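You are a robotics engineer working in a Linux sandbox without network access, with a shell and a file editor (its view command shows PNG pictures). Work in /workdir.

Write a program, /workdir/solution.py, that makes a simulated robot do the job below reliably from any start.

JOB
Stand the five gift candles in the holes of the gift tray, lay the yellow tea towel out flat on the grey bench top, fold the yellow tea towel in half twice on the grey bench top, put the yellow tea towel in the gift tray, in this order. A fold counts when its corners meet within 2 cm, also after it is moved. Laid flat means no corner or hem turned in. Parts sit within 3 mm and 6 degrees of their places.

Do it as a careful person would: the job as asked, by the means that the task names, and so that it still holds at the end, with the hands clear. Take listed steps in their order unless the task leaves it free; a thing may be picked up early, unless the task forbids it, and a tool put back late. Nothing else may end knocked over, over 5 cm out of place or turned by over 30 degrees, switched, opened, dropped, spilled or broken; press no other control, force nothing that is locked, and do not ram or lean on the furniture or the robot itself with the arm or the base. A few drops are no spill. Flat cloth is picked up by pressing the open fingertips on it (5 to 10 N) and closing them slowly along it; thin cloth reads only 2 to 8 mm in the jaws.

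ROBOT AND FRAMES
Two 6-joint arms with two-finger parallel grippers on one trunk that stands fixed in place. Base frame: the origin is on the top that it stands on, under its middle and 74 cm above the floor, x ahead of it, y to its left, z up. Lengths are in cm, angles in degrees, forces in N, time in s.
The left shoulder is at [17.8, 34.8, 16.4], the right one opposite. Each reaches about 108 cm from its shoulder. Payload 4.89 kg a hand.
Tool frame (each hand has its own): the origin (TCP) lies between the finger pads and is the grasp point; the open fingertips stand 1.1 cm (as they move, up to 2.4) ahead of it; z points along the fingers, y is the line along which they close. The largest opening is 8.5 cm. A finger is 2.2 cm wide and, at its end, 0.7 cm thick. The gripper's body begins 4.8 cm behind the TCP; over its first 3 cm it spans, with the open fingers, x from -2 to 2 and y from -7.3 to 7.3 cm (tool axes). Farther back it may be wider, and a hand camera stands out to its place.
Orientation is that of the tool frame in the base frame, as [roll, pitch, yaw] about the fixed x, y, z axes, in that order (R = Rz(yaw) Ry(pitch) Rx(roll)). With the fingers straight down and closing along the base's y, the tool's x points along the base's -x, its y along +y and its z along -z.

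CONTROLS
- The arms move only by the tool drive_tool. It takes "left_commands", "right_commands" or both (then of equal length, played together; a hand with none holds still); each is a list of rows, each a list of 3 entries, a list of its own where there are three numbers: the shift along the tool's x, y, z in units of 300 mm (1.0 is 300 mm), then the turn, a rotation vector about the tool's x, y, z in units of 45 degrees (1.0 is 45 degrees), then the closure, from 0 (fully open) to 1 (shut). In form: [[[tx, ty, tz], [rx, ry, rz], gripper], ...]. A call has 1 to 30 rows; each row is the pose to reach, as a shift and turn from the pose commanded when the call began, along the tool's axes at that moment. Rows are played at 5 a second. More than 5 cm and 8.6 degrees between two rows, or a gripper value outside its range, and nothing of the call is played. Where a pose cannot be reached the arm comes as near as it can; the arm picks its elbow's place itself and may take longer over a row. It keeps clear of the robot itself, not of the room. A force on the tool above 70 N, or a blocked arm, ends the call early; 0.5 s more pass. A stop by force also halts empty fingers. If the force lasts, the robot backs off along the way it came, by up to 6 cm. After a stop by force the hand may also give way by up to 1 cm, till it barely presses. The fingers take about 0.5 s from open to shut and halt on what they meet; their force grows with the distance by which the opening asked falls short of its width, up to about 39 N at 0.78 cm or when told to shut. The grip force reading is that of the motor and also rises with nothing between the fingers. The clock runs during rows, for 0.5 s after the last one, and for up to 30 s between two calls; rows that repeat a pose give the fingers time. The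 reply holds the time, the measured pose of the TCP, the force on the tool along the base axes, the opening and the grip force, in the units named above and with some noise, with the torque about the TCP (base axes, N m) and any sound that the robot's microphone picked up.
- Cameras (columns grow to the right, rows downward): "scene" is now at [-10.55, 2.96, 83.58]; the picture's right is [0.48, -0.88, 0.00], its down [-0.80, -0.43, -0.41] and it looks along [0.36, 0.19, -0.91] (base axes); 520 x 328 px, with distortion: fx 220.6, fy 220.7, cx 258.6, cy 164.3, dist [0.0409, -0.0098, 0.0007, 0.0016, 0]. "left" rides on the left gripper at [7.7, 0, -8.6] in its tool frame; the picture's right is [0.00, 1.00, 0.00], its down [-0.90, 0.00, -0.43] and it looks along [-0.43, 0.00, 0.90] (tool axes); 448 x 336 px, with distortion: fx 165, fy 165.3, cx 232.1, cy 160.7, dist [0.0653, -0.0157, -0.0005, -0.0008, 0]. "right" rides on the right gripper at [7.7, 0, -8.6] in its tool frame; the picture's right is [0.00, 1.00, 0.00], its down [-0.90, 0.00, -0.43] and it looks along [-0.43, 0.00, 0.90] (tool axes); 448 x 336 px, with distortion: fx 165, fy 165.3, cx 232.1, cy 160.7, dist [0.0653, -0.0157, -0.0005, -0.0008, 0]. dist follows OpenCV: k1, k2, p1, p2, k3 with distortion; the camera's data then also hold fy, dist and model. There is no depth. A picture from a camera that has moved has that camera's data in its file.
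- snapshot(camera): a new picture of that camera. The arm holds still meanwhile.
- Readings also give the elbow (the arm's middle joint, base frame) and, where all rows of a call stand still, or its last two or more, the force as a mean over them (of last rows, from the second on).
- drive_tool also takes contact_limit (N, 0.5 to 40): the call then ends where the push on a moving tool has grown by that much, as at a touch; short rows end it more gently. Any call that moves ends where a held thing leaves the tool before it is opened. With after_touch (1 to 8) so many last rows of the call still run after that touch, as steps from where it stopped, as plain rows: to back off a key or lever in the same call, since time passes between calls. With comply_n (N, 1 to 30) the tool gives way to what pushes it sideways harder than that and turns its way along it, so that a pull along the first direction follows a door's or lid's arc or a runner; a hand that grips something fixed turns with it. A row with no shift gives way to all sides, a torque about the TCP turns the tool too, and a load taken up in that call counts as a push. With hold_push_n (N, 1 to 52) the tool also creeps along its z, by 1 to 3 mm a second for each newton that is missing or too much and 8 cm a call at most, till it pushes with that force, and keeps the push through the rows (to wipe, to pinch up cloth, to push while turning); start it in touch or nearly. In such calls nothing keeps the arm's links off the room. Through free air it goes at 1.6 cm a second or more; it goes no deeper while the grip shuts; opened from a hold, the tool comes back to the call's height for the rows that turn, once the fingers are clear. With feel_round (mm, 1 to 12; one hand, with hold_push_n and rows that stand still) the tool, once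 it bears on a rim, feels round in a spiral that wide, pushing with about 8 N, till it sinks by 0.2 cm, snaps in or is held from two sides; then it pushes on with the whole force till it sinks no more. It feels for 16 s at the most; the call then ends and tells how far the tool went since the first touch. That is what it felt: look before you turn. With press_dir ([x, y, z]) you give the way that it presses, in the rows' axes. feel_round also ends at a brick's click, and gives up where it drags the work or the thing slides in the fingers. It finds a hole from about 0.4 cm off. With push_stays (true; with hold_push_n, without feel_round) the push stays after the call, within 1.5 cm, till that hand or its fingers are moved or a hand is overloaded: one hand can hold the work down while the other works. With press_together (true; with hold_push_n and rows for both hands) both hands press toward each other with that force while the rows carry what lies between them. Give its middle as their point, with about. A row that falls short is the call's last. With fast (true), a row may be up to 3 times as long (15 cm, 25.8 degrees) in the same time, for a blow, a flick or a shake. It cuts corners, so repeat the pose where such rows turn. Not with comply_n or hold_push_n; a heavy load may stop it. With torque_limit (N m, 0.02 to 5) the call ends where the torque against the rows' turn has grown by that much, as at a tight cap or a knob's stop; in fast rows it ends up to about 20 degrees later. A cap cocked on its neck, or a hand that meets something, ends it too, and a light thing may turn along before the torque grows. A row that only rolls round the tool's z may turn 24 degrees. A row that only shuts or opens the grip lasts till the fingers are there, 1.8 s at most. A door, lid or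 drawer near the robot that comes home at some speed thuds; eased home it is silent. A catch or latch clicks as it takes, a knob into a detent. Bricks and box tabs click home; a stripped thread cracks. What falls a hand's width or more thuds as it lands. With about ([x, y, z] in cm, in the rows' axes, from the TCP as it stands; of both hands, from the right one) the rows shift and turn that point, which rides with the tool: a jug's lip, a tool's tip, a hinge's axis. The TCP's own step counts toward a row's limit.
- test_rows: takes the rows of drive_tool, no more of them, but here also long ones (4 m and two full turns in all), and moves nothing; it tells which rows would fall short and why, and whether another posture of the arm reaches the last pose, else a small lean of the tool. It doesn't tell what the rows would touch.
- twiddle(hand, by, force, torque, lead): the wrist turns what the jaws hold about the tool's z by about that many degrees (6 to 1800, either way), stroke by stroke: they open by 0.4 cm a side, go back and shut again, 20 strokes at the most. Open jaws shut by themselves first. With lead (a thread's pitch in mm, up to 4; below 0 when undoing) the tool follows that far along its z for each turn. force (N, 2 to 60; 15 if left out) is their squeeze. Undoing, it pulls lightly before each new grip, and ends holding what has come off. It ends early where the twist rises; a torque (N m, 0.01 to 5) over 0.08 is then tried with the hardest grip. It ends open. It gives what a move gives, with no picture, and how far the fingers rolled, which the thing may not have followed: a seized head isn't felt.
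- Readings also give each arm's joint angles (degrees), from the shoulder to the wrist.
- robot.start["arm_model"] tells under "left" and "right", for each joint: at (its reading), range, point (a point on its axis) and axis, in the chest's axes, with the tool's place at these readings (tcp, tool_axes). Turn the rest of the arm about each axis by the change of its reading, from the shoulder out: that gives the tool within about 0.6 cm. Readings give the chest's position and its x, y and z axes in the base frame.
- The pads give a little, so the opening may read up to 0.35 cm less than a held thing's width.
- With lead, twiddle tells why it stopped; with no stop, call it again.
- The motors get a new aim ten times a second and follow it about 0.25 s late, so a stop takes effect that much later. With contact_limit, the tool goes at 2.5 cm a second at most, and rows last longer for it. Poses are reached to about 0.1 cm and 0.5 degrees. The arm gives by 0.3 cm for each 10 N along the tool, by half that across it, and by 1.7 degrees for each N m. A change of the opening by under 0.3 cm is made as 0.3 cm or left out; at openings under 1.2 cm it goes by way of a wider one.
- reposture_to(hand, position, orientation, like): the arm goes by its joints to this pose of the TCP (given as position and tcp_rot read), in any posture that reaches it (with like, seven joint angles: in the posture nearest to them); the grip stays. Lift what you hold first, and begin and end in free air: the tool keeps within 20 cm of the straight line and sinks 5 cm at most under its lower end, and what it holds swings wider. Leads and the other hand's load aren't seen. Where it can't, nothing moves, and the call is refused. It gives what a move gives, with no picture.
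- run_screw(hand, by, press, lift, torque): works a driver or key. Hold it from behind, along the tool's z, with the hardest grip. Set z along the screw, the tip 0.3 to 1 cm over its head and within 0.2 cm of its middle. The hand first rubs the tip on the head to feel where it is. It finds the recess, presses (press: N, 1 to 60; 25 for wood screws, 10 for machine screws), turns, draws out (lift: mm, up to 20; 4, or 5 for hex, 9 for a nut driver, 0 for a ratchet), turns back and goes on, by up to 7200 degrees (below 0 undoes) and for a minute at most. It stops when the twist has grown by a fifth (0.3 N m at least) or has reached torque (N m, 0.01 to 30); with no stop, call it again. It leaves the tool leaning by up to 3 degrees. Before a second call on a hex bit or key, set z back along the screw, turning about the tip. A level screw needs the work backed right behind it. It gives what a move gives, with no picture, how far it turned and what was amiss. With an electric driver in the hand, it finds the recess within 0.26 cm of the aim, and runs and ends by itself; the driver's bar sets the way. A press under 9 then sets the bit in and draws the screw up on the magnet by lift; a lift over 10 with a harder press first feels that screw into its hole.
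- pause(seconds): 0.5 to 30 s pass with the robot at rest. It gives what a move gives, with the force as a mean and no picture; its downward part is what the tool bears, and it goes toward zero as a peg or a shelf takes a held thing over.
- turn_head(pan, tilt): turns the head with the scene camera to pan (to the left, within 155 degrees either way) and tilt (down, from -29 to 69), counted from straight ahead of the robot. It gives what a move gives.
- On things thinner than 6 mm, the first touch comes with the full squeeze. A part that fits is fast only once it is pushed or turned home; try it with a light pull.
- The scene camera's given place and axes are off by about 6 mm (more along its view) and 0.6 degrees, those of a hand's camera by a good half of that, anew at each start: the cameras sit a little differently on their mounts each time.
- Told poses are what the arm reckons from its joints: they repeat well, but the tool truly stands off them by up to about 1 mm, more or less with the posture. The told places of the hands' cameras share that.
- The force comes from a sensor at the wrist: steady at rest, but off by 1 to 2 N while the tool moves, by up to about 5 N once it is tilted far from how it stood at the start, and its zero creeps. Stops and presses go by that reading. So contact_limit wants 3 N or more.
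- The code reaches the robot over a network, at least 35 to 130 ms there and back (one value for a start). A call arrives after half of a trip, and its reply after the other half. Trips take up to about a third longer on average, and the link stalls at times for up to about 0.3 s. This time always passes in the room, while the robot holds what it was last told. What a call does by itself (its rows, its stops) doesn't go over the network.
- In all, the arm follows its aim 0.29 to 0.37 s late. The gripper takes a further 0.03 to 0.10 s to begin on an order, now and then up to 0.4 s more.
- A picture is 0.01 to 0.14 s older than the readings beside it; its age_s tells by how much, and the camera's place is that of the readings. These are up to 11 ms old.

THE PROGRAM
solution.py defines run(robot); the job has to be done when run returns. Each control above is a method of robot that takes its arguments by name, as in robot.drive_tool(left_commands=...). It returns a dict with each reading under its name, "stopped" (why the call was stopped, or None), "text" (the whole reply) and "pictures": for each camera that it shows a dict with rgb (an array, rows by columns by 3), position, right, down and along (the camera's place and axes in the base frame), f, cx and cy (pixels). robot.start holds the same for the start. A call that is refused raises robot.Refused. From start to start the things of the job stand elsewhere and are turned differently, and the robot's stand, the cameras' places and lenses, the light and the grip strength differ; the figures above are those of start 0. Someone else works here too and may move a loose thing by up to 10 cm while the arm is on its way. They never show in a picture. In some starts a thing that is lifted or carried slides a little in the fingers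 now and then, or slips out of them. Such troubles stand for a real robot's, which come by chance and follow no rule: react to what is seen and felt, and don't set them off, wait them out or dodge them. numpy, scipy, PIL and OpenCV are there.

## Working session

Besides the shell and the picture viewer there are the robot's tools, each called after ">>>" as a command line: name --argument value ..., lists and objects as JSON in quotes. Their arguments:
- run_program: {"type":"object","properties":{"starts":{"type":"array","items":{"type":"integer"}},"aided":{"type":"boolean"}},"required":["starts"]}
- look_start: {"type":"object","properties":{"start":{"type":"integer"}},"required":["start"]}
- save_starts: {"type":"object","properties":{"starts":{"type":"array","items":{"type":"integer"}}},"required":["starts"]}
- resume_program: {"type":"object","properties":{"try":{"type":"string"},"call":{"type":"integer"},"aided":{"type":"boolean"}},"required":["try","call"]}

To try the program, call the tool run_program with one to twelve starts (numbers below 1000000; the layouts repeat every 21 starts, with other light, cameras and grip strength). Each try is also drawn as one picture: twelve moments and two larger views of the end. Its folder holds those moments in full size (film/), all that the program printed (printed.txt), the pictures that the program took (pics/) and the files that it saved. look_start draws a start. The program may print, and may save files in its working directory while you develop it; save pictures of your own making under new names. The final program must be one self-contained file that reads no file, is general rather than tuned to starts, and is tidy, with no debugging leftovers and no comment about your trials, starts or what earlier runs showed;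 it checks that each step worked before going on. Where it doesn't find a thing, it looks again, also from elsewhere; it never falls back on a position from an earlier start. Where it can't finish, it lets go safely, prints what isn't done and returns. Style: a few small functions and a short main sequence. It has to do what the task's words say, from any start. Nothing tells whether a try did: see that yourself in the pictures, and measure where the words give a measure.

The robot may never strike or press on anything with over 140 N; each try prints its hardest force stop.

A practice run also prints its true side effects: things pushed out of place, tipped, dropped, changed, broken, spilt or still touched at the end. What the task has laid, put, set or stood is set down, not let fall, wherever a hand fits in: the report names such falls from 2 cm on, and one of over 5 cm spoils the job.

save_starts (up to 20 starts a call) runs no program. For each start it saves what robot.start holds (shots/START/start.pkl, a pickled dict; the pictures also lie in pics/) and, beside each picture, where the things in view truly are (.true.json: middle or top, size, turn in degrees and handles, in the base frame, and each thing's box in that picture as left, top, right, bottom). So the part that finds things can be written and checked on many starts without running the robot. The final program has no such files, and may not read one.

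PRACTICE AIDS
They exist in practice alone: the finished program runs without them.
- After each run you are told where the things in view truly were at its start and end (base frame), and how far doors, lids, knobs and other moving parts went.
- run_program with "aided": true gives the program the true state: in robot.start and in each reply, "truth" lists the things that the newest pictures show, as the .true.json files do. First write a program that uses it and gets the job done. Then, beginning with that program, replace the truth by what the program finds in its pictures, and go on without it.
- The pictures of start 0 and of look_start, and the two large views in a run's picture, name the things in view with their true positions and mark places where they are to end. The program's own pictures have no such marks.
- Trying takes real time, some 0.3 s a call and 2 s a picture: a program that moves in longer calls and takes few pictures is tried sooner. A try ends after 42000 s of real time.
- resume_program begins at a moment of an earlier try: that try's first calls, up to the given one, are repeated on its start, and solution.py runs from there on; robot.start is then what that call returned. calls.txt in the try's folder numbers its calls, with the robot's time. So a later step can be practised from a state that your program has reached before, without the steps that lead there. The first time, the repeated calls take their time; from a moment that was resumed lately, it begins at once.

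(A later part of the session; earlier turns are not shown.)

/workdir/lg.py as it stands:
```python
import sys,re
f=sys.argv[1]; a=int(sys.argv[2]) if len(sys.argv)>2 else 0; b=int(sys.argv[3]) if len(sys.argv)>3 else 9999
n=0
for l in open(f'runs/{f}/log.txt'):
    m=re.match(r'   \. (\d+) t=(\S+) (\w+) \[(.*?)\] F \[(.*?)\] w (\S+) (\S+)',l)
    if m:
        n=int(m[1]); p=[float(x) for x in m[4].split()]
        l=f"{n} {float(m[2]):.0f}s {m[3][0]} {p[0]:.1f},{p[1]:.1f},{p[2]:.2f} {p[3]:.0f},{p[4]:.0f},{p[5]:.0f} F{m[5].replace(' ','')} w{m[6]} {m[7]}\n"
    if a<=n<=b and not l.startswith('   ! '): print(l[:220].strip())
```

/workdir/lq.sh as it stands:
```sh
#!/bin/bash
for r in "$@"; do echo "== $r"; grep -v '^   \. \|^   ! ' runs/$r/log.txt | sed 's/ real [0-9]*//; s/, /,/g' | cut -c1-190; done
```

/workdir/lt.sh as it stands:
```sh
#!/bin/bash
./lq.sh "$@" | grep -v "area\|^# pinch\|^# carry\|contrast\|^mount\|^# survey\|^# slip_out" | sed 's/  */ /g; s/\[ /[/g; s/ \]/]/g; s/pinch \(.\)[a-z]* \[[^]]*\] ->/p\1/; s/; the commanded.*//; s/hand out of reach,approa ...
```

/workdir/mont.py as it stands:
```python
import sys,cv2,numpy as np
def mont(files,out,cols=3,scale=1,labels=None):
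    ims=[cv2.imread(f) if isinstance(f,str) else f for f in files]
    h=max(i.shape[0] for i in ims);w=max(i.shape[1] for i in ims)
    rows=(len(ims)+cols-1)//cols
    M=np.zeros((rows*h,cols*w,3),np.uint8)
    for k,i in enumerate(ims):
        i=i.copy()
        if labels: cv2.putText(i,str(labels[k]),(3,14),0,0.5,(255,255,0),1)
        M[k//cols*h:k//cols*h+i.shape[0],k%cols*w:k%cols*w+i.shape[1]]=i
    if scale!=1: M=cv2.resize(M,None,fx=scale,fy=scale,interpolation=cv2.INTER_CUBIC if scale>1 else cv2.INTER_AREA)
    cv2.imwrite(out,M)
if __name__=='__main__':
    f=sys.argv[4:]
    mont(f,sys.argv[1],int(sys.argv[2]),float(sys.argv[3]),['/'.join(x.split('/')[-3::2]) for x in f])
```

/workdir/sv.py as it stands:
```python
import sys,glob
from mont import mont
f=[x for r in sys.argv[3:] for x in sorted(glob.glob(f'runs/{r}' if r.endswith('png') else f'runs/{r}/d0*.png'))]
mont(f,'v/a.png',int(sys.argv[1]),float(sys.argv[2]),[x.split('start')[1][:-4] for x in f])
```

```bash
cd /workdir; ./lt.sh 036_start31 036_start43 036_start50 036_start46 036_start47 036_start58 | grep "^spread\|^==\|^STAGE\|^FAIL" | cut -c1-230; python3 sv.py 6 0.75 '036_start31/d*survey.png' '036_start43/d*survey.png' '036_start50/d*survey.png'
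```

```text
== 036_start31  scores [0.9 0.89 0.87 0.82 0.75 0.47 0.41]  inspect 31 [0.11 0.01 -0.33] 0:0 s0.89 [-0.02 -0.18 0.01] 0:0 s0.72  hold (0,1.1) [48.61 43.82 3.49] [48.61 43.82 6.09 -0. -0. 24.]  still there 0.38  goal [36.75 24.72 3
STAGE candles 178 tray 180 [26.81 16.48] 11.4 [([26.9,16.4,1.5],12.0)] tray 187 [34.16 21.] 0.5 [([34.0,21.0,1.5],1.0)] m[-26.69 -37.94 -7.08 -9.41] 
spread 421 lengthwise 27.2 22.6 pr 0.28 pl 1.15 span 30.5 TROUBLE the towel is not in the fingers m[-3.46 -10.76 -31.23 -17.21] 
spread 432 lengthwise 3.1 45.8 pr 0.23  !! left : row 10 (row 10: the arm would meet the other arm; short by 2.5 cm and 1.0 degrees) TROUBLE a pose is out of reach m[-19.82 -20.06 -24.51 -24.71] 
spread 325 crosswise 9.8 29.5 pr 0.16 pl 0.23 span 37.4 m[-32.14 -16.83 3.13 -3.71] 
spread 756 crosswise 37.4 17.2 pr 0.28 pl 0.28 span 57.9 m[-20.79 -26.07 -9.14 -5.29] 
spread 604 crosswise 25.2 28.5 pr 0.28 pl 0.44 span 56.3 m[-14.7 -19.64 -13.68 -9.52] 
spread 568 crosswise 20.6 34.6 pr 0.28 pl 0.6 span 40.3 m[-13.13 -16.69 -22.3 -6.8] 
spread 596 crosswise 12.0 36.2 pr 0.23 pl 0.97 span 57.9 m[-16.4 -18.84 -9.39 -11.04] 
spread 626 crosswise 24.9 32.9 pr 0.23 pl 1.13 span 43.1 m[-10.14 -17.87 -11.02 -10.08] 
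spread 761 crosswise 23.3 39.2 pr 0.28 pl 0.28 span 54.9 tray 393 [34.17 21.] 0.3 [([34.0,21.0,1.5],1.0)] tray 400 [27.19 16.62] 9.7 [([27.2,16.6,1.5],10.0)] 
FAILED the towel does not lie flat 
== 036_start43  scores [0.89 0.87 0.86 0.85 0.74 0.46 0.4]  inspect 31 [0.34 -0.16 -0.42] 0:0 s0.86 [0.26 -0.09 -0.23] 0:0 s0.70  hold (0,1.1) [36.26 46.71 3.82] [36.26 46.71 6.42 -0. -0. 36.]  still there 0.72  goal [30.01 9.21 3
STAGE candles 197 tray 199 [35.45 20.91] -85.5 [([35.4,21.0,1.5],-85.0)] tray 206 [36.93 20.] -89.9 [([36.9,20.0,1.5],-90.0)] m[-25.28 -39. -8.33 -8.71] 
spread 395 crosswise 26.0 24.0 pr 0.62 pl 0.16  !! stopped in row 9 (right hand): the held thing left the tool TROUBLE the towel is not in the fingers m[-19.61 -23.54 -18.49 -17.42] 
spread 494 lengthwise 15.8 29.7 pr 0.35  !! left : row 11 (row 11: the arm would meet the robot's body; short by 0.0 cm and 0.0 degrees) pl 1.29  !! right : row 1 (row 1: the arm would meet the other arm; short by 1.7 cm and 1.0 d
spread 420 crosswise 20.3 17.9 pr 0.27 pl 0.31 span 36.8 m[-22.75 -13.98 -5.95 -11.7] 
spread 695 crosswise 28.3 26.5 pr 1.05 pl 0.16 span 33.8 m[-15.06 -14.08 6.14 3.49] 
spread 1400 crosswise 40.4 34.2 pr 0.23  !! left : row 7 (row 7: the arm would meet the other arm; short by 1.9 cm and 0.0 degrees) TROUBLE a pose is out of reach m[-27.84 -39.35 -0.41 -3.65] 
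spread 481 lengthwise 33.9 21.5 pr 0.2 pl 0.31 span 31.7 m[-5.15 -10.96 -7.77 -1.9] 
spread 1182 lengthwise 26.5 44.2 pr 0.35 pl 0.62 span 46.8 m[-19.45 -18.81 4.67 -7.67] 
spread 889 crosswise 39.0 29.9 pr 0.23 pl 0.23 span 45.7 m[-18.13 -14.39 3.04 -5.83] 
spread 1002 crosswise 37.3 31.2 pr 0.23 pl 0.9 span 41.8 tray 420 [36.96 19.93] -89.9 [([36.9,20.0,1.5],-90.0)] tray 427 [35.39 20.81] -85.7 [([35.4,20.8,1.5],-86.0)] 
FAILED the towel does not lie flat 
== 036_start50  scores [0.91 0.9 0.85 0.84 0.76 0.45]  inspect 31 [0.36 -0.08 -0.38] 0:0 s0.85 [0.04 -0.15 -0.05] 0:0 s0.72  hold (0,1.1) [33.29 46.75 3.57] [33.29 46.75 6.17 -0. -0. 36.]  still there 0.79  !! stopped in row 5 (le
STAGE candles 198 tray 200 [32.83 16.39] 13.3 [([32.7,16.5,1.5],13.0)] tray 207 [35.35 20.95] 1.4 [([35.3,21.1,1.5],1.0)] m[-26.63 -21.41 -6.64 -24.72] 
spread 413 lengthwise 27.7 22.7 pr 0.23 pl 0.44 span 25.4 m[-6.5 -1.32 -8.82 -0.98] 
spread 1235 lengthwise 25.5 42.8 pr 0.33  !! margin left -0.9 [8.38 -1.75 2.57 24.07 -18.07 -37.25] pl 0.23  !! margin left -0.3 [8.43 -1.82 3.4 23.74 -18.35 -37.18] span 42.5 m[-17.44 -20.42 5.88 -9.93] 
spread 951 crosswise 40.2 31.9 pr 0.23 pl 0.48 span 40.9 m[-12.66 -15.99 -1.37 -10.82] 
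spread 946 crosswise 32.9 36.6 pr 0.23 pl 0.88 span 35.9 m[-7.94 -14.41 -2.46 -9.21] 
spread 1011 lengthwise 31.8 41.4 pr 0.23 pl 0.4 span 41.4 m[-14.47 -15.59 -0.02 -11.21] 
spread 912 crosswise 34.3 34.8 pr 0.29 pl 0.72 span 33.4 m[-5.98 -12.47 -4.02 0.99] 
spread 1198 lengthwise 30.3 43.3 pr 0.23  !! margin left -0.0 [10.56 -0.06 3.33 15.54 -25.66 -58.97]  !! margin left -2.1 [8.34 -0.89 2.6 15.57 -25.3 -58.92] pl 0.36  !! margin left -0.3 [8.45 -0.9 3.43 15.2 -25.4 -58.58] span 41.
spread 795 crosswise 32.3 34.9 pr 0.23 pl 0.23 span 15.4 m[-19.95 -26.89 1.21 -0.42] 
spread 972 crosswise 35.5 29.4 pr 0.23 pl 1.12 span 48.4 tray 423 [35.35 20.94] 1.5 [([35.3,21.1,1.5],1.0)] tray 430 [33.08 16.3] 12.3 [([33.0,16.4,1.5],12.0)] 
FAILED the towel does not lie flat 
== 036_start46  scores [0.9 0.88 0.88 0.86 0.79 0.38]  inspect 31 [0.43 -0.18 -0.55] 0:0 s0.88 [0.16 -0.14 -0.25] 0:0 s0.67  hold (0,1.1) [36.36 40.97 3.8] [36.36 40.97 6.4 -0. -0. 24.]  still there 0.6  goal [32.24 29.2 3.1] [-0.
STAGE candles 152 tray 154 [29.89 16.44] 107.3 [([29.9,16.3,1.5],107.0)] tray 161 [33.94 19.14] 92.5 [([33.9,19.1,1.5],93.0)] tray 168 [34.02 19.55] 91.7 [([33.9,19.5,1.5],92.0)] tray 175 [33.96 19.61] 91.6 [([33.9,19.6,1.5],92.0)
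spread 406 lengthwise 27.1 20.4 pr 0.24 pl 1.16 span 30.3 m[-2.94 0.71 -0.85 0.4] 
spread 1587 lengthwise 33.5 46.4 widths [0.2,0.2] m[-0.09 0.73 -0.27 0.56] 
STAGE flat 243 widths [0.2,0.2] held 2.1 under [49.4 0.8] [48.4 -33.6] under [49.2 0.8] [48. -33.4] 
STAGE fold 275 [0.4 0.5] 2.6 [38.2,-16.2,0.2] m[-2.01 -2.19 0.42 0.53]  !! stopped in row 2 (left hand): the held thing left the tool  !! stopped in row 2 (left hand): the held thing left the tool widths [0.28,0.24] held 2.39 unde
STAGE fold 318 [0.6 1.3 1.5 1.6 1.6 2.7] 3.3 [43.4,-16.7,0.6] m[-1.69 -0.12 0.78 -0.09] widths [0.6,0.69] 
STAGE fold 345 [1.4 1.5 1.7 1.7 2.9 3.] 3.9 [34.0,16.5,1.0] tray 348 [34.01 19.62] 91.6 [([33.9,19.6,1.5],92.0)] tray 355 [29.6 18.55] 99.5 [([29.6,18.5,1.5],100.0)] tray 362 [29.52 18.54] 99.7 [([29.5,18.4,1.5],100.0)] tray 369 [
FAILED the tray does not slide to its place 
== 036_start47  scores [0.88 0.88 0.86 0.85 0.77 0.47]  inspect 31 [0.56 -0.23 -0.78] 0:0 s0.77 [0.04 -0.12 -0.02] 0:0 s0.71  hold (15,1.1) [33.87 42.48 3.54] [34.25 42.56 6.09 14.67 3.12 12.]  still there 0.83  goal [21.87 16.65 
STAGE candles 155 tray 157 [33.46 17.03] -177.7 [([33.4,17.1,1.5],-178.0)] tray 164 [36.33 20.93] -180.2 [([36.2,21.0,1.5],180.0)] m[-21.77 -40.39 -6.25 -8.97] 
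spread 405 crosswise 28.1 27.5 pr 0.23 pl 0.23 span 27.1 m[0.6 1.37 -0.13 -1.57] 
spread 1687 lengthwise 34.2 49.9 widths [0.2,0.17] m[0.33 0.95 -0.25 0.81] 
STAGE flat 232  !! stopped in row 8 (right hand): the force on the tool passed its limit at 93 N (the readings are from after the stop) TROUBLE stopped in row 8 (right hand): the force on the tool passed its limit at 93 N (the rea
STAGE flat 260 widths [0.2,0.17] held 2.11 under [51.4 2.4] [51.4 -32.4] under [49.2 2.2] [49.2 -32.2] 
STAGE fold 292 [1.4 2.5] 2.8 [39.5,-14.8,0.3] m[-1.44 -3.65 1.32 1.32] TROUBLE the towel's corners don't meet m[-26.1 -28.3 1.32 1.32] 
spread 770 lengthwise 35.6 23.2 pr 0.0 pr 0.0 pr 0.0 TROUBLE the right hand can't get hold of the towel's edge m[-25.83 -28.26 1.21 1.13] 
spread 771 lengthwise 35.5 23.5 pr 0.0 pr 0.0 pr 0.0 TROUBLE the right hand can't get hold of the towel's edge m[-25.36 -28.66 1.07 1.36] 
spread 771 lengthwise 35.4 23.9 pr 0.23 pl 0.23 span 49.0 m[-17.09 -18.72 -17.92 -6.76] 
spread 494 crosswise 16.4 32.2 pr 0.73 pl 0.2 span 31.1 m[-13.98 -21.38 2.53 2.36] 
spread 1101 crosswise 36.8 35.3 pr 0.23 pl 0.26 span 29.4 m[-5.47 0.82 -16.75 -4.96] 
spread 1054 lengthwise 17.6 43.8 pr 0.23  !! margin left -0.1 [8.96 -5.8 3.17 34.5 24.3 -144.52]  !! margin left -0.3 [8.44 -6.47 2.43 34.21 24.71 -144.48] pl 0.2 span 46.4 m[-18.24 -33.17 3.36 -6.3] 
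spread 726 crosswise 37.7 31.1 pr 0.2 pl 0.36 span 13.4 m[1.88 -5.96 -20.35 -18.37] 
spread 815 crosswise 13.9 51.2 pr 0.2  !! margin left -0.1 [8.37 -5.04 2.47 30.24 2.16 2.2] pl 0.0 pl 0.23 TROUBLE the towel is not in the fingers m[-21.76 -33.84 -13.22 -5.44] 
spread 494 crosswise 21.1 27.5 pr 0.79 pl 0.23 span 30.4 tray 542 [36.33 20.93] -180.3 [([36.2,21.0,1.5],180.0)] tray 549 [33.42 17.06] -177.7 [([33.4,17.1,1.5],-178.0)] 
FAILED the towel does not lie flat 
== 036_start58  scores [0.91 0.91 0.9 0.84 0.81 0.36]  inspect 31 [0.41 -0.12 -0.42] 0:0 s0.90 [0.2 -0.17 -0.24] 0:0 s0.69  hold (0,1.1) [38.92 47.32 3.81] [38.92 47.32 6.41 -0. -0. 36.]  still there 0.66  goal [37.7 27.78 3.1] [-
STAGE candles 170 tray 172 [29.74 17.4] 80.2 [([29.6,17.4,1.5],80.0)] tray 179 [34.04 19.84] 90.4 [([34.0,19.9,1.5],90.0)] m[-23.15 -20.4 -13.22 -24.16] 
spread 434 lengthwise 21.1 26.2 pr 0.27 pl 1.11 span 27.3 m[-0.81 0.68 -7.15 -0.65] 
spread 1426 lengthwise 27.1 48.5 pr 0.84  !! margin left -0.4 [8.55 -1.83 2.39 29.22 -5.84 -11.13] pl 0.24  !! margin left -0.3 [8.42 -2.52 3.21 29.15 -6.2 -11.13] span 46.6 m[-16.55 -16.98 -4.38 -9.53] 
spread 834 crosswise 29.9 32.7 pr 0.45 pl 0.45 span 30.1 m[-1.78 -6.47 0.1 -1.64] 
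spread 1515 lengthwise 34.4 47.5 widths [0.21,0.21] m[0.79 -0.27 -0.07 -2.63] 
spread 1664 lengthwise 34.2 50.1 widths [0.15,0.21] m[0.18 -0.5 -0.09 -2.68] 
spread 1657 lengthwise 34.2 49.5 widths [0.24,0.24] m[0.31 -0.47 -0.27 -0.25] 
spread 1671 lengthwise 34.0 49.6 widths [0.21,0.24] m[0.1 -0.5 -0.3 -0.3] 
spread 1662 lengthwise 34.0 49.4 widths [0.24,0.24] m[0.32 -0.05 -0.09 -0.26] 
STAGE flat 497 widths [0.24,0.21] held 2.6 under [53.4 0.6] [51.6 -33.] under [51. 1.] [50.6 -32.6] 
STAGE fold 529 [0.7 1.2] 2.3 [40.3,-15.7,0.3] m[-1.99 -2.23 0.74 0.69] TROUBLE the towel's corners don't meet m[-26.64 -27.08 0.53 0.36] 
spread 780 lengthwise 34.8 22.7 pr 0.21 pl 0.36 span 37.7 m[-33.72 -10.66 -2.92 -7.45] 
spread 652 lengthwise 31.4 15.6 pr 0.48 pr 0.21 pl 0.24 span 28.5 m[0.35 -0.62 -0.29 0.] 
STAGE flat 607 widths [0.21,0.24] held 2.41 under [53. 0.8] [51.4 -33.2] under [50. 1.4] [50. -32.6] 
STAGE fold 639 [0.2 0.6] 1.6 [39.3,-15.6,0.2] m[-1.99 -2.04 0.53 0.91]  !! stopped in row 2 (left hand): the held thing left the tool  !! stopped in row 2 (right hand): the held thing left the tool widths [0.33,0.36] held 2.1 unde
STAGE fold 678 [0.3 1.3 1.6 1.8 2.1 3.1] 2.9 [43.0,-13.8,0.6] m[-0.14 -0.63 1.29 0.28] widths [0.39,0.48] 
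STAGE fold 705 [0.3 1.8 1.9 1.9 2.1 3.4] 3.5 [33.7,16.9,1.0] tray 708 [34.1 19.85] 90.6 [([34.0,19.9,1.5],90.0)] tray 715 [29.97 17.41] 80.2 [([29.9,17.4,1.5],80.0)] 
```

View /workdir/v/a.png

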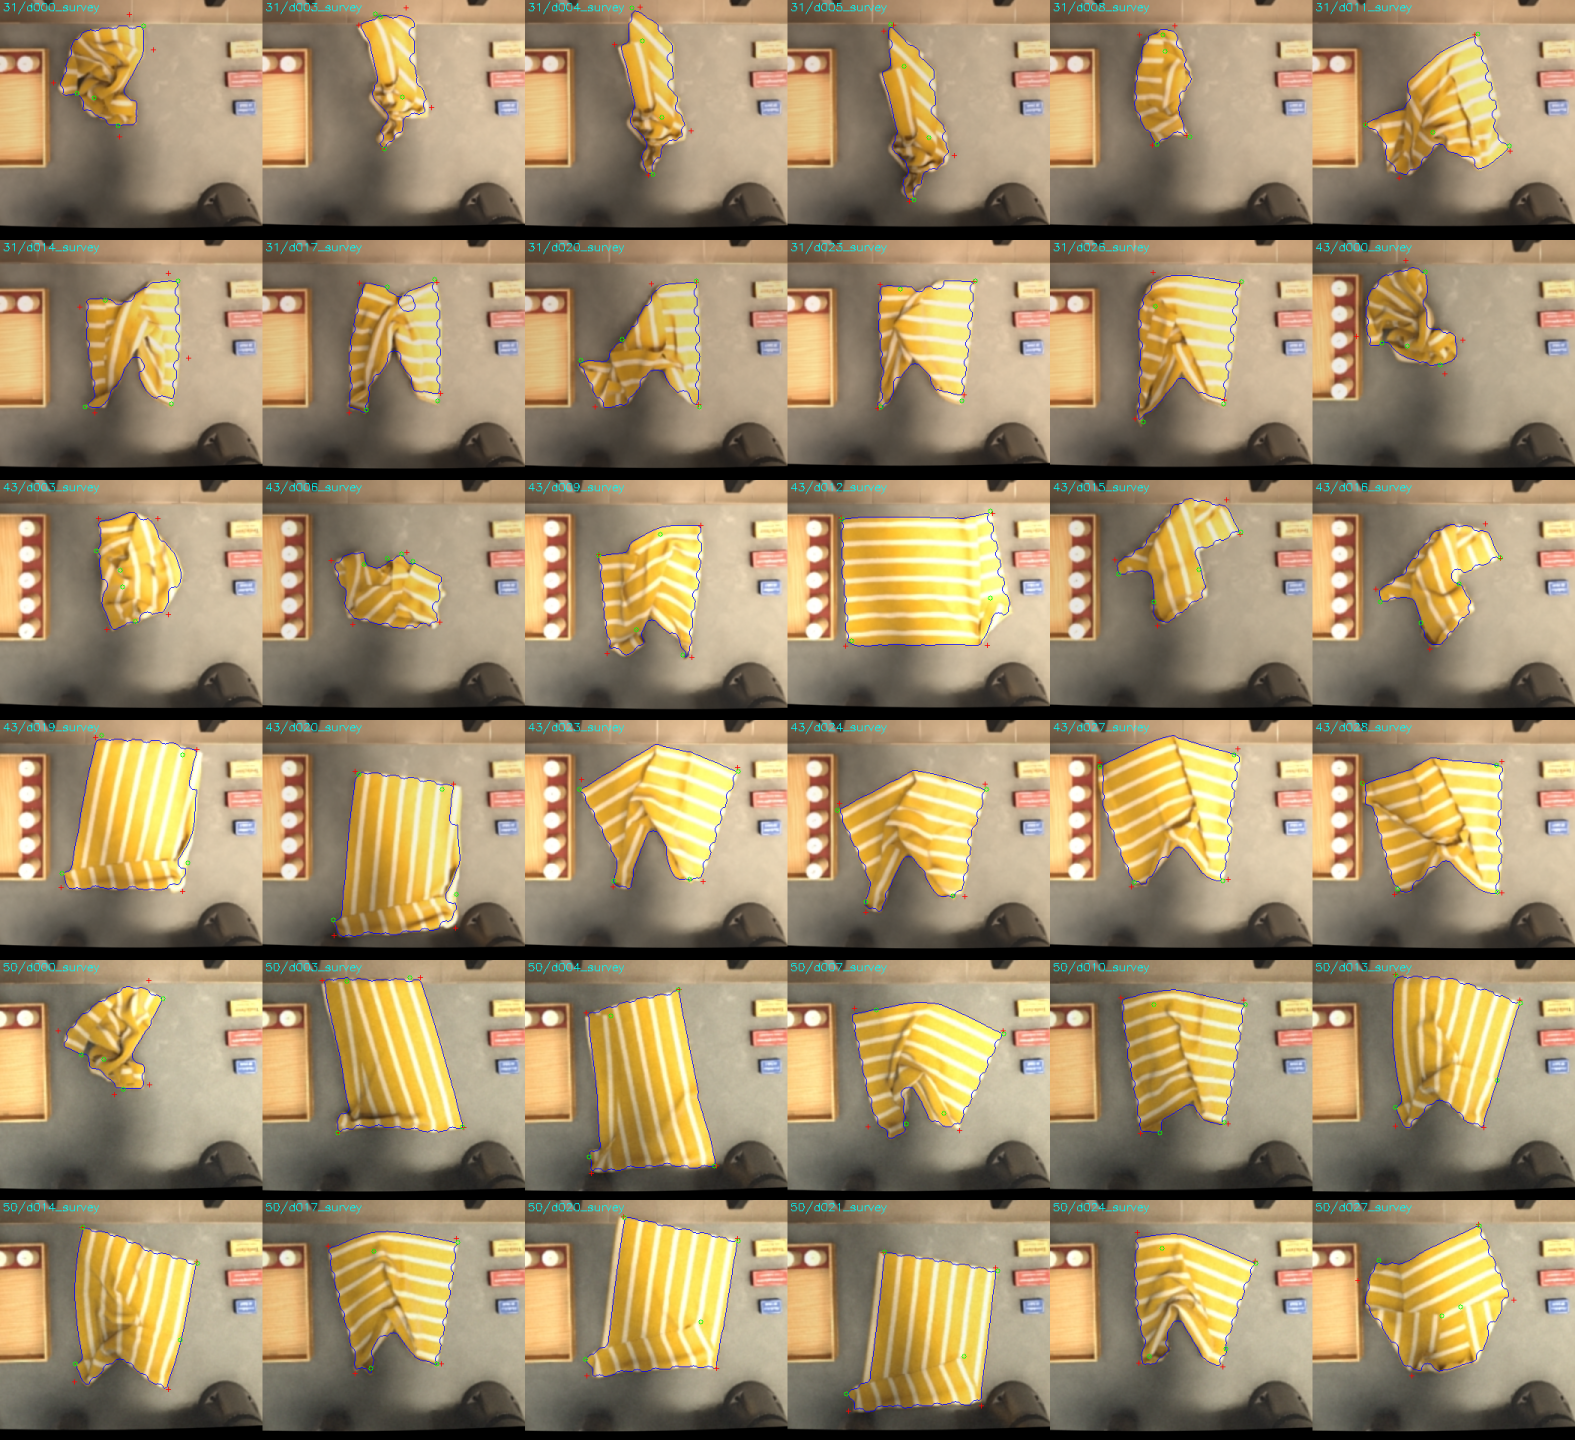

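```bash
cd /workdir; ./lt.sh 036_start48 | grep "^STAGE" | cut -c1-500; python3 lg.py 036_start48 | tail -32 | cut -c1-120; echo; python3 lg.py 036_start47 232 242 | cut -c1-150; python3 lg.py 036_start46 348 362 | cut -c1-120
```

```text
STAGE candles 149 tray 151 [37.23 15.47] 94.8 [([37.3,15.4,1.5],95.0)] tray 158 [36.95 18.02] 96.7 [([37.0,18.1,1.5],97.0)] tray 165 [36.99 18.05] 96.6 [([37.0,18.1,1.5],97.0)] tray 172 [37.01 18.07] 96.6 [([37.0,18.1,1.5],97.0)] tray 180 [37.05 18.2] 96.5 [([37.1,18.3,1.5],97.0)] tray 187 [37.2 15.91] 93.6 [([37.2,15.9,1.5],94.0)] 
161 396s l 52.7,18.8,3.75 0,-0,-83 F-0.1,0.3,0.6 w0.6 19.9
162 398s l 52.7,18.9,3.74 0,0,-89 F-1.5,-3.9,3.0 w0.85 19.8
163 399s l 52.7,18.9,3.70 0,0,-89 F-0.1,0.1,0.1 w2.64 0.2
164 404s l 49.0,20.2,32.88 25,-1,-1 F-0.9,1.3,-0.6 w8.48 0.1
contrast 0.67
tray 165 [36.99 18.05] 96.6 [([37.0, 18.1, 1.5], 97.0)]
166 409s l 52.7,18.9,7.01 -0,-0,-83 F-0.1,-0.3,0.8 w2.64 0.1
167 412s l 52.7,18.9,3.74 0,0,-84 F-0.1,0.2,0.5 w2.64 0.0
168 413s l 52.7,18.9,3.74 -0,-0,-83 F-0.5,0.5,0.4 w0.6 19.8
169 415s l 52.7,18.9,3.74 -0,0,-89 F-1.8,-3.5,3.2 w0.85 19.6
170 416s l 52.7,18.9,3.73 -0,0,-89 F-0.2,0.0,0.2 w2.64 0.0
171 421s l 49.0,20.0,32.95 25,-1,-1 F-0.6,1.3,-0.7 w8.52 0.0
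contrast 0.67
tray 172 [37.01 18.07] 96.6 [([37.0, 18.1, 1.5], 97.0)]
173 426s l 52.7,18.9,6.95 0,0,-83 F-0.3,0.3,0.5 w2.56 0.0
174 428s l 52.7,18.9,3.72 0,0,-83 F0.1,-0.1,0.5 w2.56 0.1
175 430s l 52.7,18.9,3.72 -0,-0,-83 F-2.6,-1.2,0.9 w0.6 19.9
176 431s l 52.8,19.0,3.73 0,0,-89 F-0.8,-2.6,0.7 w0.81 19.3
177 433s l 52.8,19.0,3.73 -0,0,-90 F0.0,-0.3,0.4 w2.56 0.0
178 434s r 46.0,-52.0,21.97 0,-0,0 F-0.5,-0.2,0.8 w8.52 0.1
179 439s l 49.0,20.1,32.95 25,-0,-0 F-0.4,1.1,-1.1 w8.52 0.1
contrast 0.67
tray 180 [37.05 18.2 ] 96.5 [([37.1, 18.3, 1.5], 97.0)]
181 444s l 52.6,18.9,6.98 0,0,-83 F-0.4,-0.3,0.4 w2.64 0.1
182 446s l 52.8,19.0,3.67 0,0,-84 F-0.1,-0.5,0.2 w2.64 0.1
183 448s l 52.8,18.9,3.66 0,0,-84 F-0.7,0.0,0.1 w0.6 19.8
184 450s l 52.9,15.8,3.68 -0,0,-86 F0.2,1.2,-0.1 w0.6 19.9
185 451s l 52.9,15.8,3.79 -0,0,-85 F0.2,-0.2,0.1 w2.6 0.0
186 456s l 49.0,20.0,33.02 25,0,0 F-0.5,0.6,-0.5 w8.52 0.0
contrast 0.57
tray 187 [37.2  15.91] 93.6 [([37.2, 15.9, 1.5], 94.0)]
FAILED the tray does not slide to its place

233 550s l 46.0,26.0,21.92 -0,-0,0 F-0.5,-0.4,-0.3 w3.0 0.2
234 552s r 53.3,-15.7,43.08 25,0,0 F-0.3,-0.9,-0.1 w8.51 0.1
contrast 0.62
# survey call 235 t 552.0 real 762 [[55.6, -33.5, 0.2], [55.8, 0.5, 0.1], [6.7, 1.7, 0.1], [6.5, -32.7, 1.3]] 1.0 1.3
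area 1714 [56.29  0.56] [ 55.58 -33.69] [6.47 1.7 ] [  4.95 -33.38]
236 555s l 48.2,-2.5,11.07 0,0,-1 F-0.8,-0.2,0.1 w6.01 0.0
236 555s r 47.4,-30.6,11.03 0,-0,-1 F-0.6,0.2,0.0 w6.01 0.2
237 557s l 48.3,-2.5,2.77 0,-0,-0 F-0.4,-0.6,0.2 w6.01 0.0
237 557s r 47.6,-30.7,2.73 -0,0,-0 F0.0,-0.9,0.3 w6.01 0.0
238 559s l 48.3,-2.5,2.02 -0,-0,-0 F-2.0,0.9,6.1 w6.04 1.4
238 559s r 47.6,-30.7,2.01 -0,-0,-0 F-0.5,-0.3,7.7 w6.07 1.8
239 560s l 49.7,-2.7,2.00 0,-0,1 F-2.1,0.5,6.7 w6.07 1.4
239 560s r 49.5,-30.8,1.98 0,-0,1 F-3.0,-0.7,6.3 w6.07 1.5
240 562s l 49.7,-2.6,7.69 0,0,1 F0.1,-0.3,-0.6 w6.01 0.0
240 562s r 49.5,-30.9,7.76 -0,-0,1 F0.9,-0.7,-0.9 w6.01 0.1
241 565s l 46.0,26.0,22.01 -0,-0,0 F-1.0,0.1,-0.5 w6.01 0.1
242 568s r 53.3,-15.7,42.97 25,-0,-0 F-0.3,-1.1,0.8 w8.51 0.0
contrast 0.62
# survey call 243 t 568.0 real 780 [[57.3, -33.7, 0.1], [57.1, 0.4, 0.0], [7.9, 0.9, 0.1], [8.1, -33.2, 1.4]] 1.0 1.4
area 1700 [57.45  0.39] [ 57.19 -33.84] [7.84 1.05] [  6.57 -33.99]
349 795s l 49.9,19.1,6.98 -0,0,-88 F0.2,0.1,0.0 w2.6 0.0
350 797s l 49.7,19.0,3.73 -0,0,-88 F0.2,0.1,-0.1 w2.6 0.1
351 798s l 49.7,19.1,3.72 0,-0,-88 F-0.5,0.7,0.3 w0.6 29.4
352 801s l 45.3,20.1,3.68 -0,-0,-74 F1.6,1.3,0.7 w0.84 29.5
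353 802s l 45.2,20.1,3.66 -0,-0,-73 F0.1,0.4,-0.3 w2.6 0.0
354 806s l 49.0,20.1,32.97 25,0,-0 F-0.3,1.5,-0.5 w8.53 0.0
contrast 0.65
tray 355 [29.6  18.55] 99.5 [([29.6, 18.5, 1.5], 100.0)]
356 811s l 45.2,20.2,7.03 0,-0,-81 F-0.2,0.4,0.1 w2.65 0.1
357 813s l 45.3,20.2,3.75 0,-0,-81 F0.2,0.6,-0.1 w2.65 0.1
358 815s l 45.2,20.2,3.74 -0,-0,-80 F-0.3,0.7,0.2 w0.6 29.8
359 816s l 45.2,20.1,3.73 -0,-0,-74 F0.1,1.3,3.4 w0.84 29.5
360 817s l 45.2,20.1,3.62 0,0,-72 F0.0,0.0,0.0 w2.56 0.1
361 822s l 48.8,20.0,33.01 25,0,-0 F-0.3,0.7,-0.3 w8.48 0.1
contrast 0.61
tray 362 [29.52 18.54] 99.7 [([29.5, 18.4, 1.5], 100.0)]
```

```bash
cd /workdir; python3 sv.py 6 0.75 '036_start46/d*survey.png' '036_start58/d0[3-9]*survey.png' '035_start0/d*survey.png'; python3 lg.py 036_start46 243 346 | grep "^#\|under\|held \|STAGE" | sed 's/real [0-9]*//; s/, /,/g' | cut -c1-150
```

```text
# survey call 246 t 562.3  [[55.5,-33.5,0.2],[55.8,0.5,0.1],[6.4,1.3,0.1],[6.4,-32.8,1.1]] 0.99 1.1
# survey call 254 t 579.4  [[57.5,-33.5,-0.1],[57.4,0.3,-0.1],[7.8,0.6,0.1],[8.2,-33.3,1.2]] 0.98 1.3
held 2.1
# carry call 260 t 601.7  [[41.3,-33.5,45.6],[41.2,0.0,45.6],[50.2,0.8,0.1],[51.5,-33.2,0.1]] 0.23 45.6
under [49.4  0.8] [ 48.4 -33.6]
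# carry call 265 t 611.6  [[35.1,-33.0,21.4],[36.0,0.5,21.4],[49.3,0.4,0.1],[48.1,-33.7,0.1]] 0.47 21.4
under [49.2  0.8] [ 48.  -33.4]
# carry call 269 t 616.9  [[46.8,-33.5,3.0],[48.0,0.1,3.0],[49.3,0.3,0.1],[48.1,-33.7,0.1]] 0.47 3.0
# slip_out call 272 t 621.2  [[48.0,-33.9,0.4],[48.9,0.5,0.2],[49.3,0.4,0.1],[48.3,-33.7,0.1]] 0.47 2.6
# survey call 275 t 630.6  [[48.0,-33.9,0.4],[48.9,0.5,0.2],[49.3,0.4,0.1],[48.3,-33.7,0.1]] 0.47 2.6
STAGE fold 275 [0.4 0.5] 2.6 [38.2,-16.2,0.2]
!! stopped in row 2 (left hand): the held thing left the tool; the commanded pose is now the measured one
# survey call 285 t 658.2  [[20.5,-24.4,0.4],[55.2,-23.4,0.3],[55.1,-23.8,0.1],[20.9,-24.9,0.1]] 0.47 2.5
!! stopped in row 2 (left hand): the held thing left the tool; the commanded pose is now the measured one
# survey call 294 t 675.0  [[22.8,-24.0,0.4],[57.3,-23.6,0.3],[57.3,-24.0,0.1],[23.1,-24.5,0.1]] 0.48 2.6
held 2.39
# carry call 300 t 695.8  [[52.7,-28.1,0.1],[43.7,-23.9,29.7],[43.8,-24.1,29.8],[53.5,-25.5,0.3]] 0.2 29.9
under [57.6 -3. ] [ 53.4 -27.8]
# carry call 304 t 697.8  [[52.0,-29.2,0.1],[41.1,-26.5,29.7],[41.2,-26.8,29.7],[52.2,-26.5,0.4]] 0.19 29.9
under [51.8 -4. ] [ 52.2 -29. ]
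# carry call 308 t 704.5  [[52.0,-29.2,0.1],[42.4,-27.8,14.1],[42.5,-28.0,14.1],[52.3,-26.3,1.0]] 0.28 14.2
under [51.4 -4.2] [ 52.2 -29. ]
# carry call 312 t 708.7  [[51.4,-29.4,0.1],[50.1,-27.8,2.6],[50.1,-28.1,2.5],[51.7,-26.7,0.8]] 0.25 3.8
# slip_out call 315 t 713.0  [[51.4,-29.4,0.1],[50.8,-28.0,0.5],[51.4,-28.1,0.4],[51.8,-26.7,0.4]] 0.25 3.3
# survey call 318 t 722.4  [[51.4,-29.4,0.1],[50.8,-28.0,0.5],[51.4,-28.1,0.4],[51.8,-26.7,0.4]] 0.25 3.3
STAGE fold 318 [0.6 1.3 1.5 1.6 1.6 2.7] 3.3 [43.4,-16.7,0.6]
# survey call 321 t 725.9  [[51.4,-29.4,0.1],[50.8,-28.0,0.5],[51.4,-28.1,0.4],[51.8,-26.7,0.4]] 0.25 3.3
# survey call 329 t 743.1  [[57.3,-27.7,0.0],[56.6,-26.7,0.4],[57.2,-26.4,0.3],[57.6,-25.0,0.4]] 0.25 3.3
# carry call 335 t 762.3  [[34.2,-6.8,24.0],[34.3,-6.1,23.7],[35.0,-6.0,24.1],[36.2,-4.9,24.3]] 0.09 24.4
# carry call 337 t 768.1  [[21.3,22.4,18.5],[22.0,22.9,18.2],[22.6,22.5,18.6],[24.1,22.4,18.8]] 0.09 18.8
# carry call 339 t 772.2  [[21.6,9.6,3.7],[22.3,10.1,3.4],[22.9,9.7,3.9],[24.5,9.5,4.1]] 0.24 4.9
# slip_out call 342 t 776.7  [[21.6,7.3,0.6],[22.2,8.9,0.9],[23.0,7.8,0.8],[24.6,7.3,1.0]] 0.27 3.9
STAGE fold 345 [1.4 1.5 1.7 1.7 2.9 3. ] 3.9 [34.0,16.5,1.0]
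```

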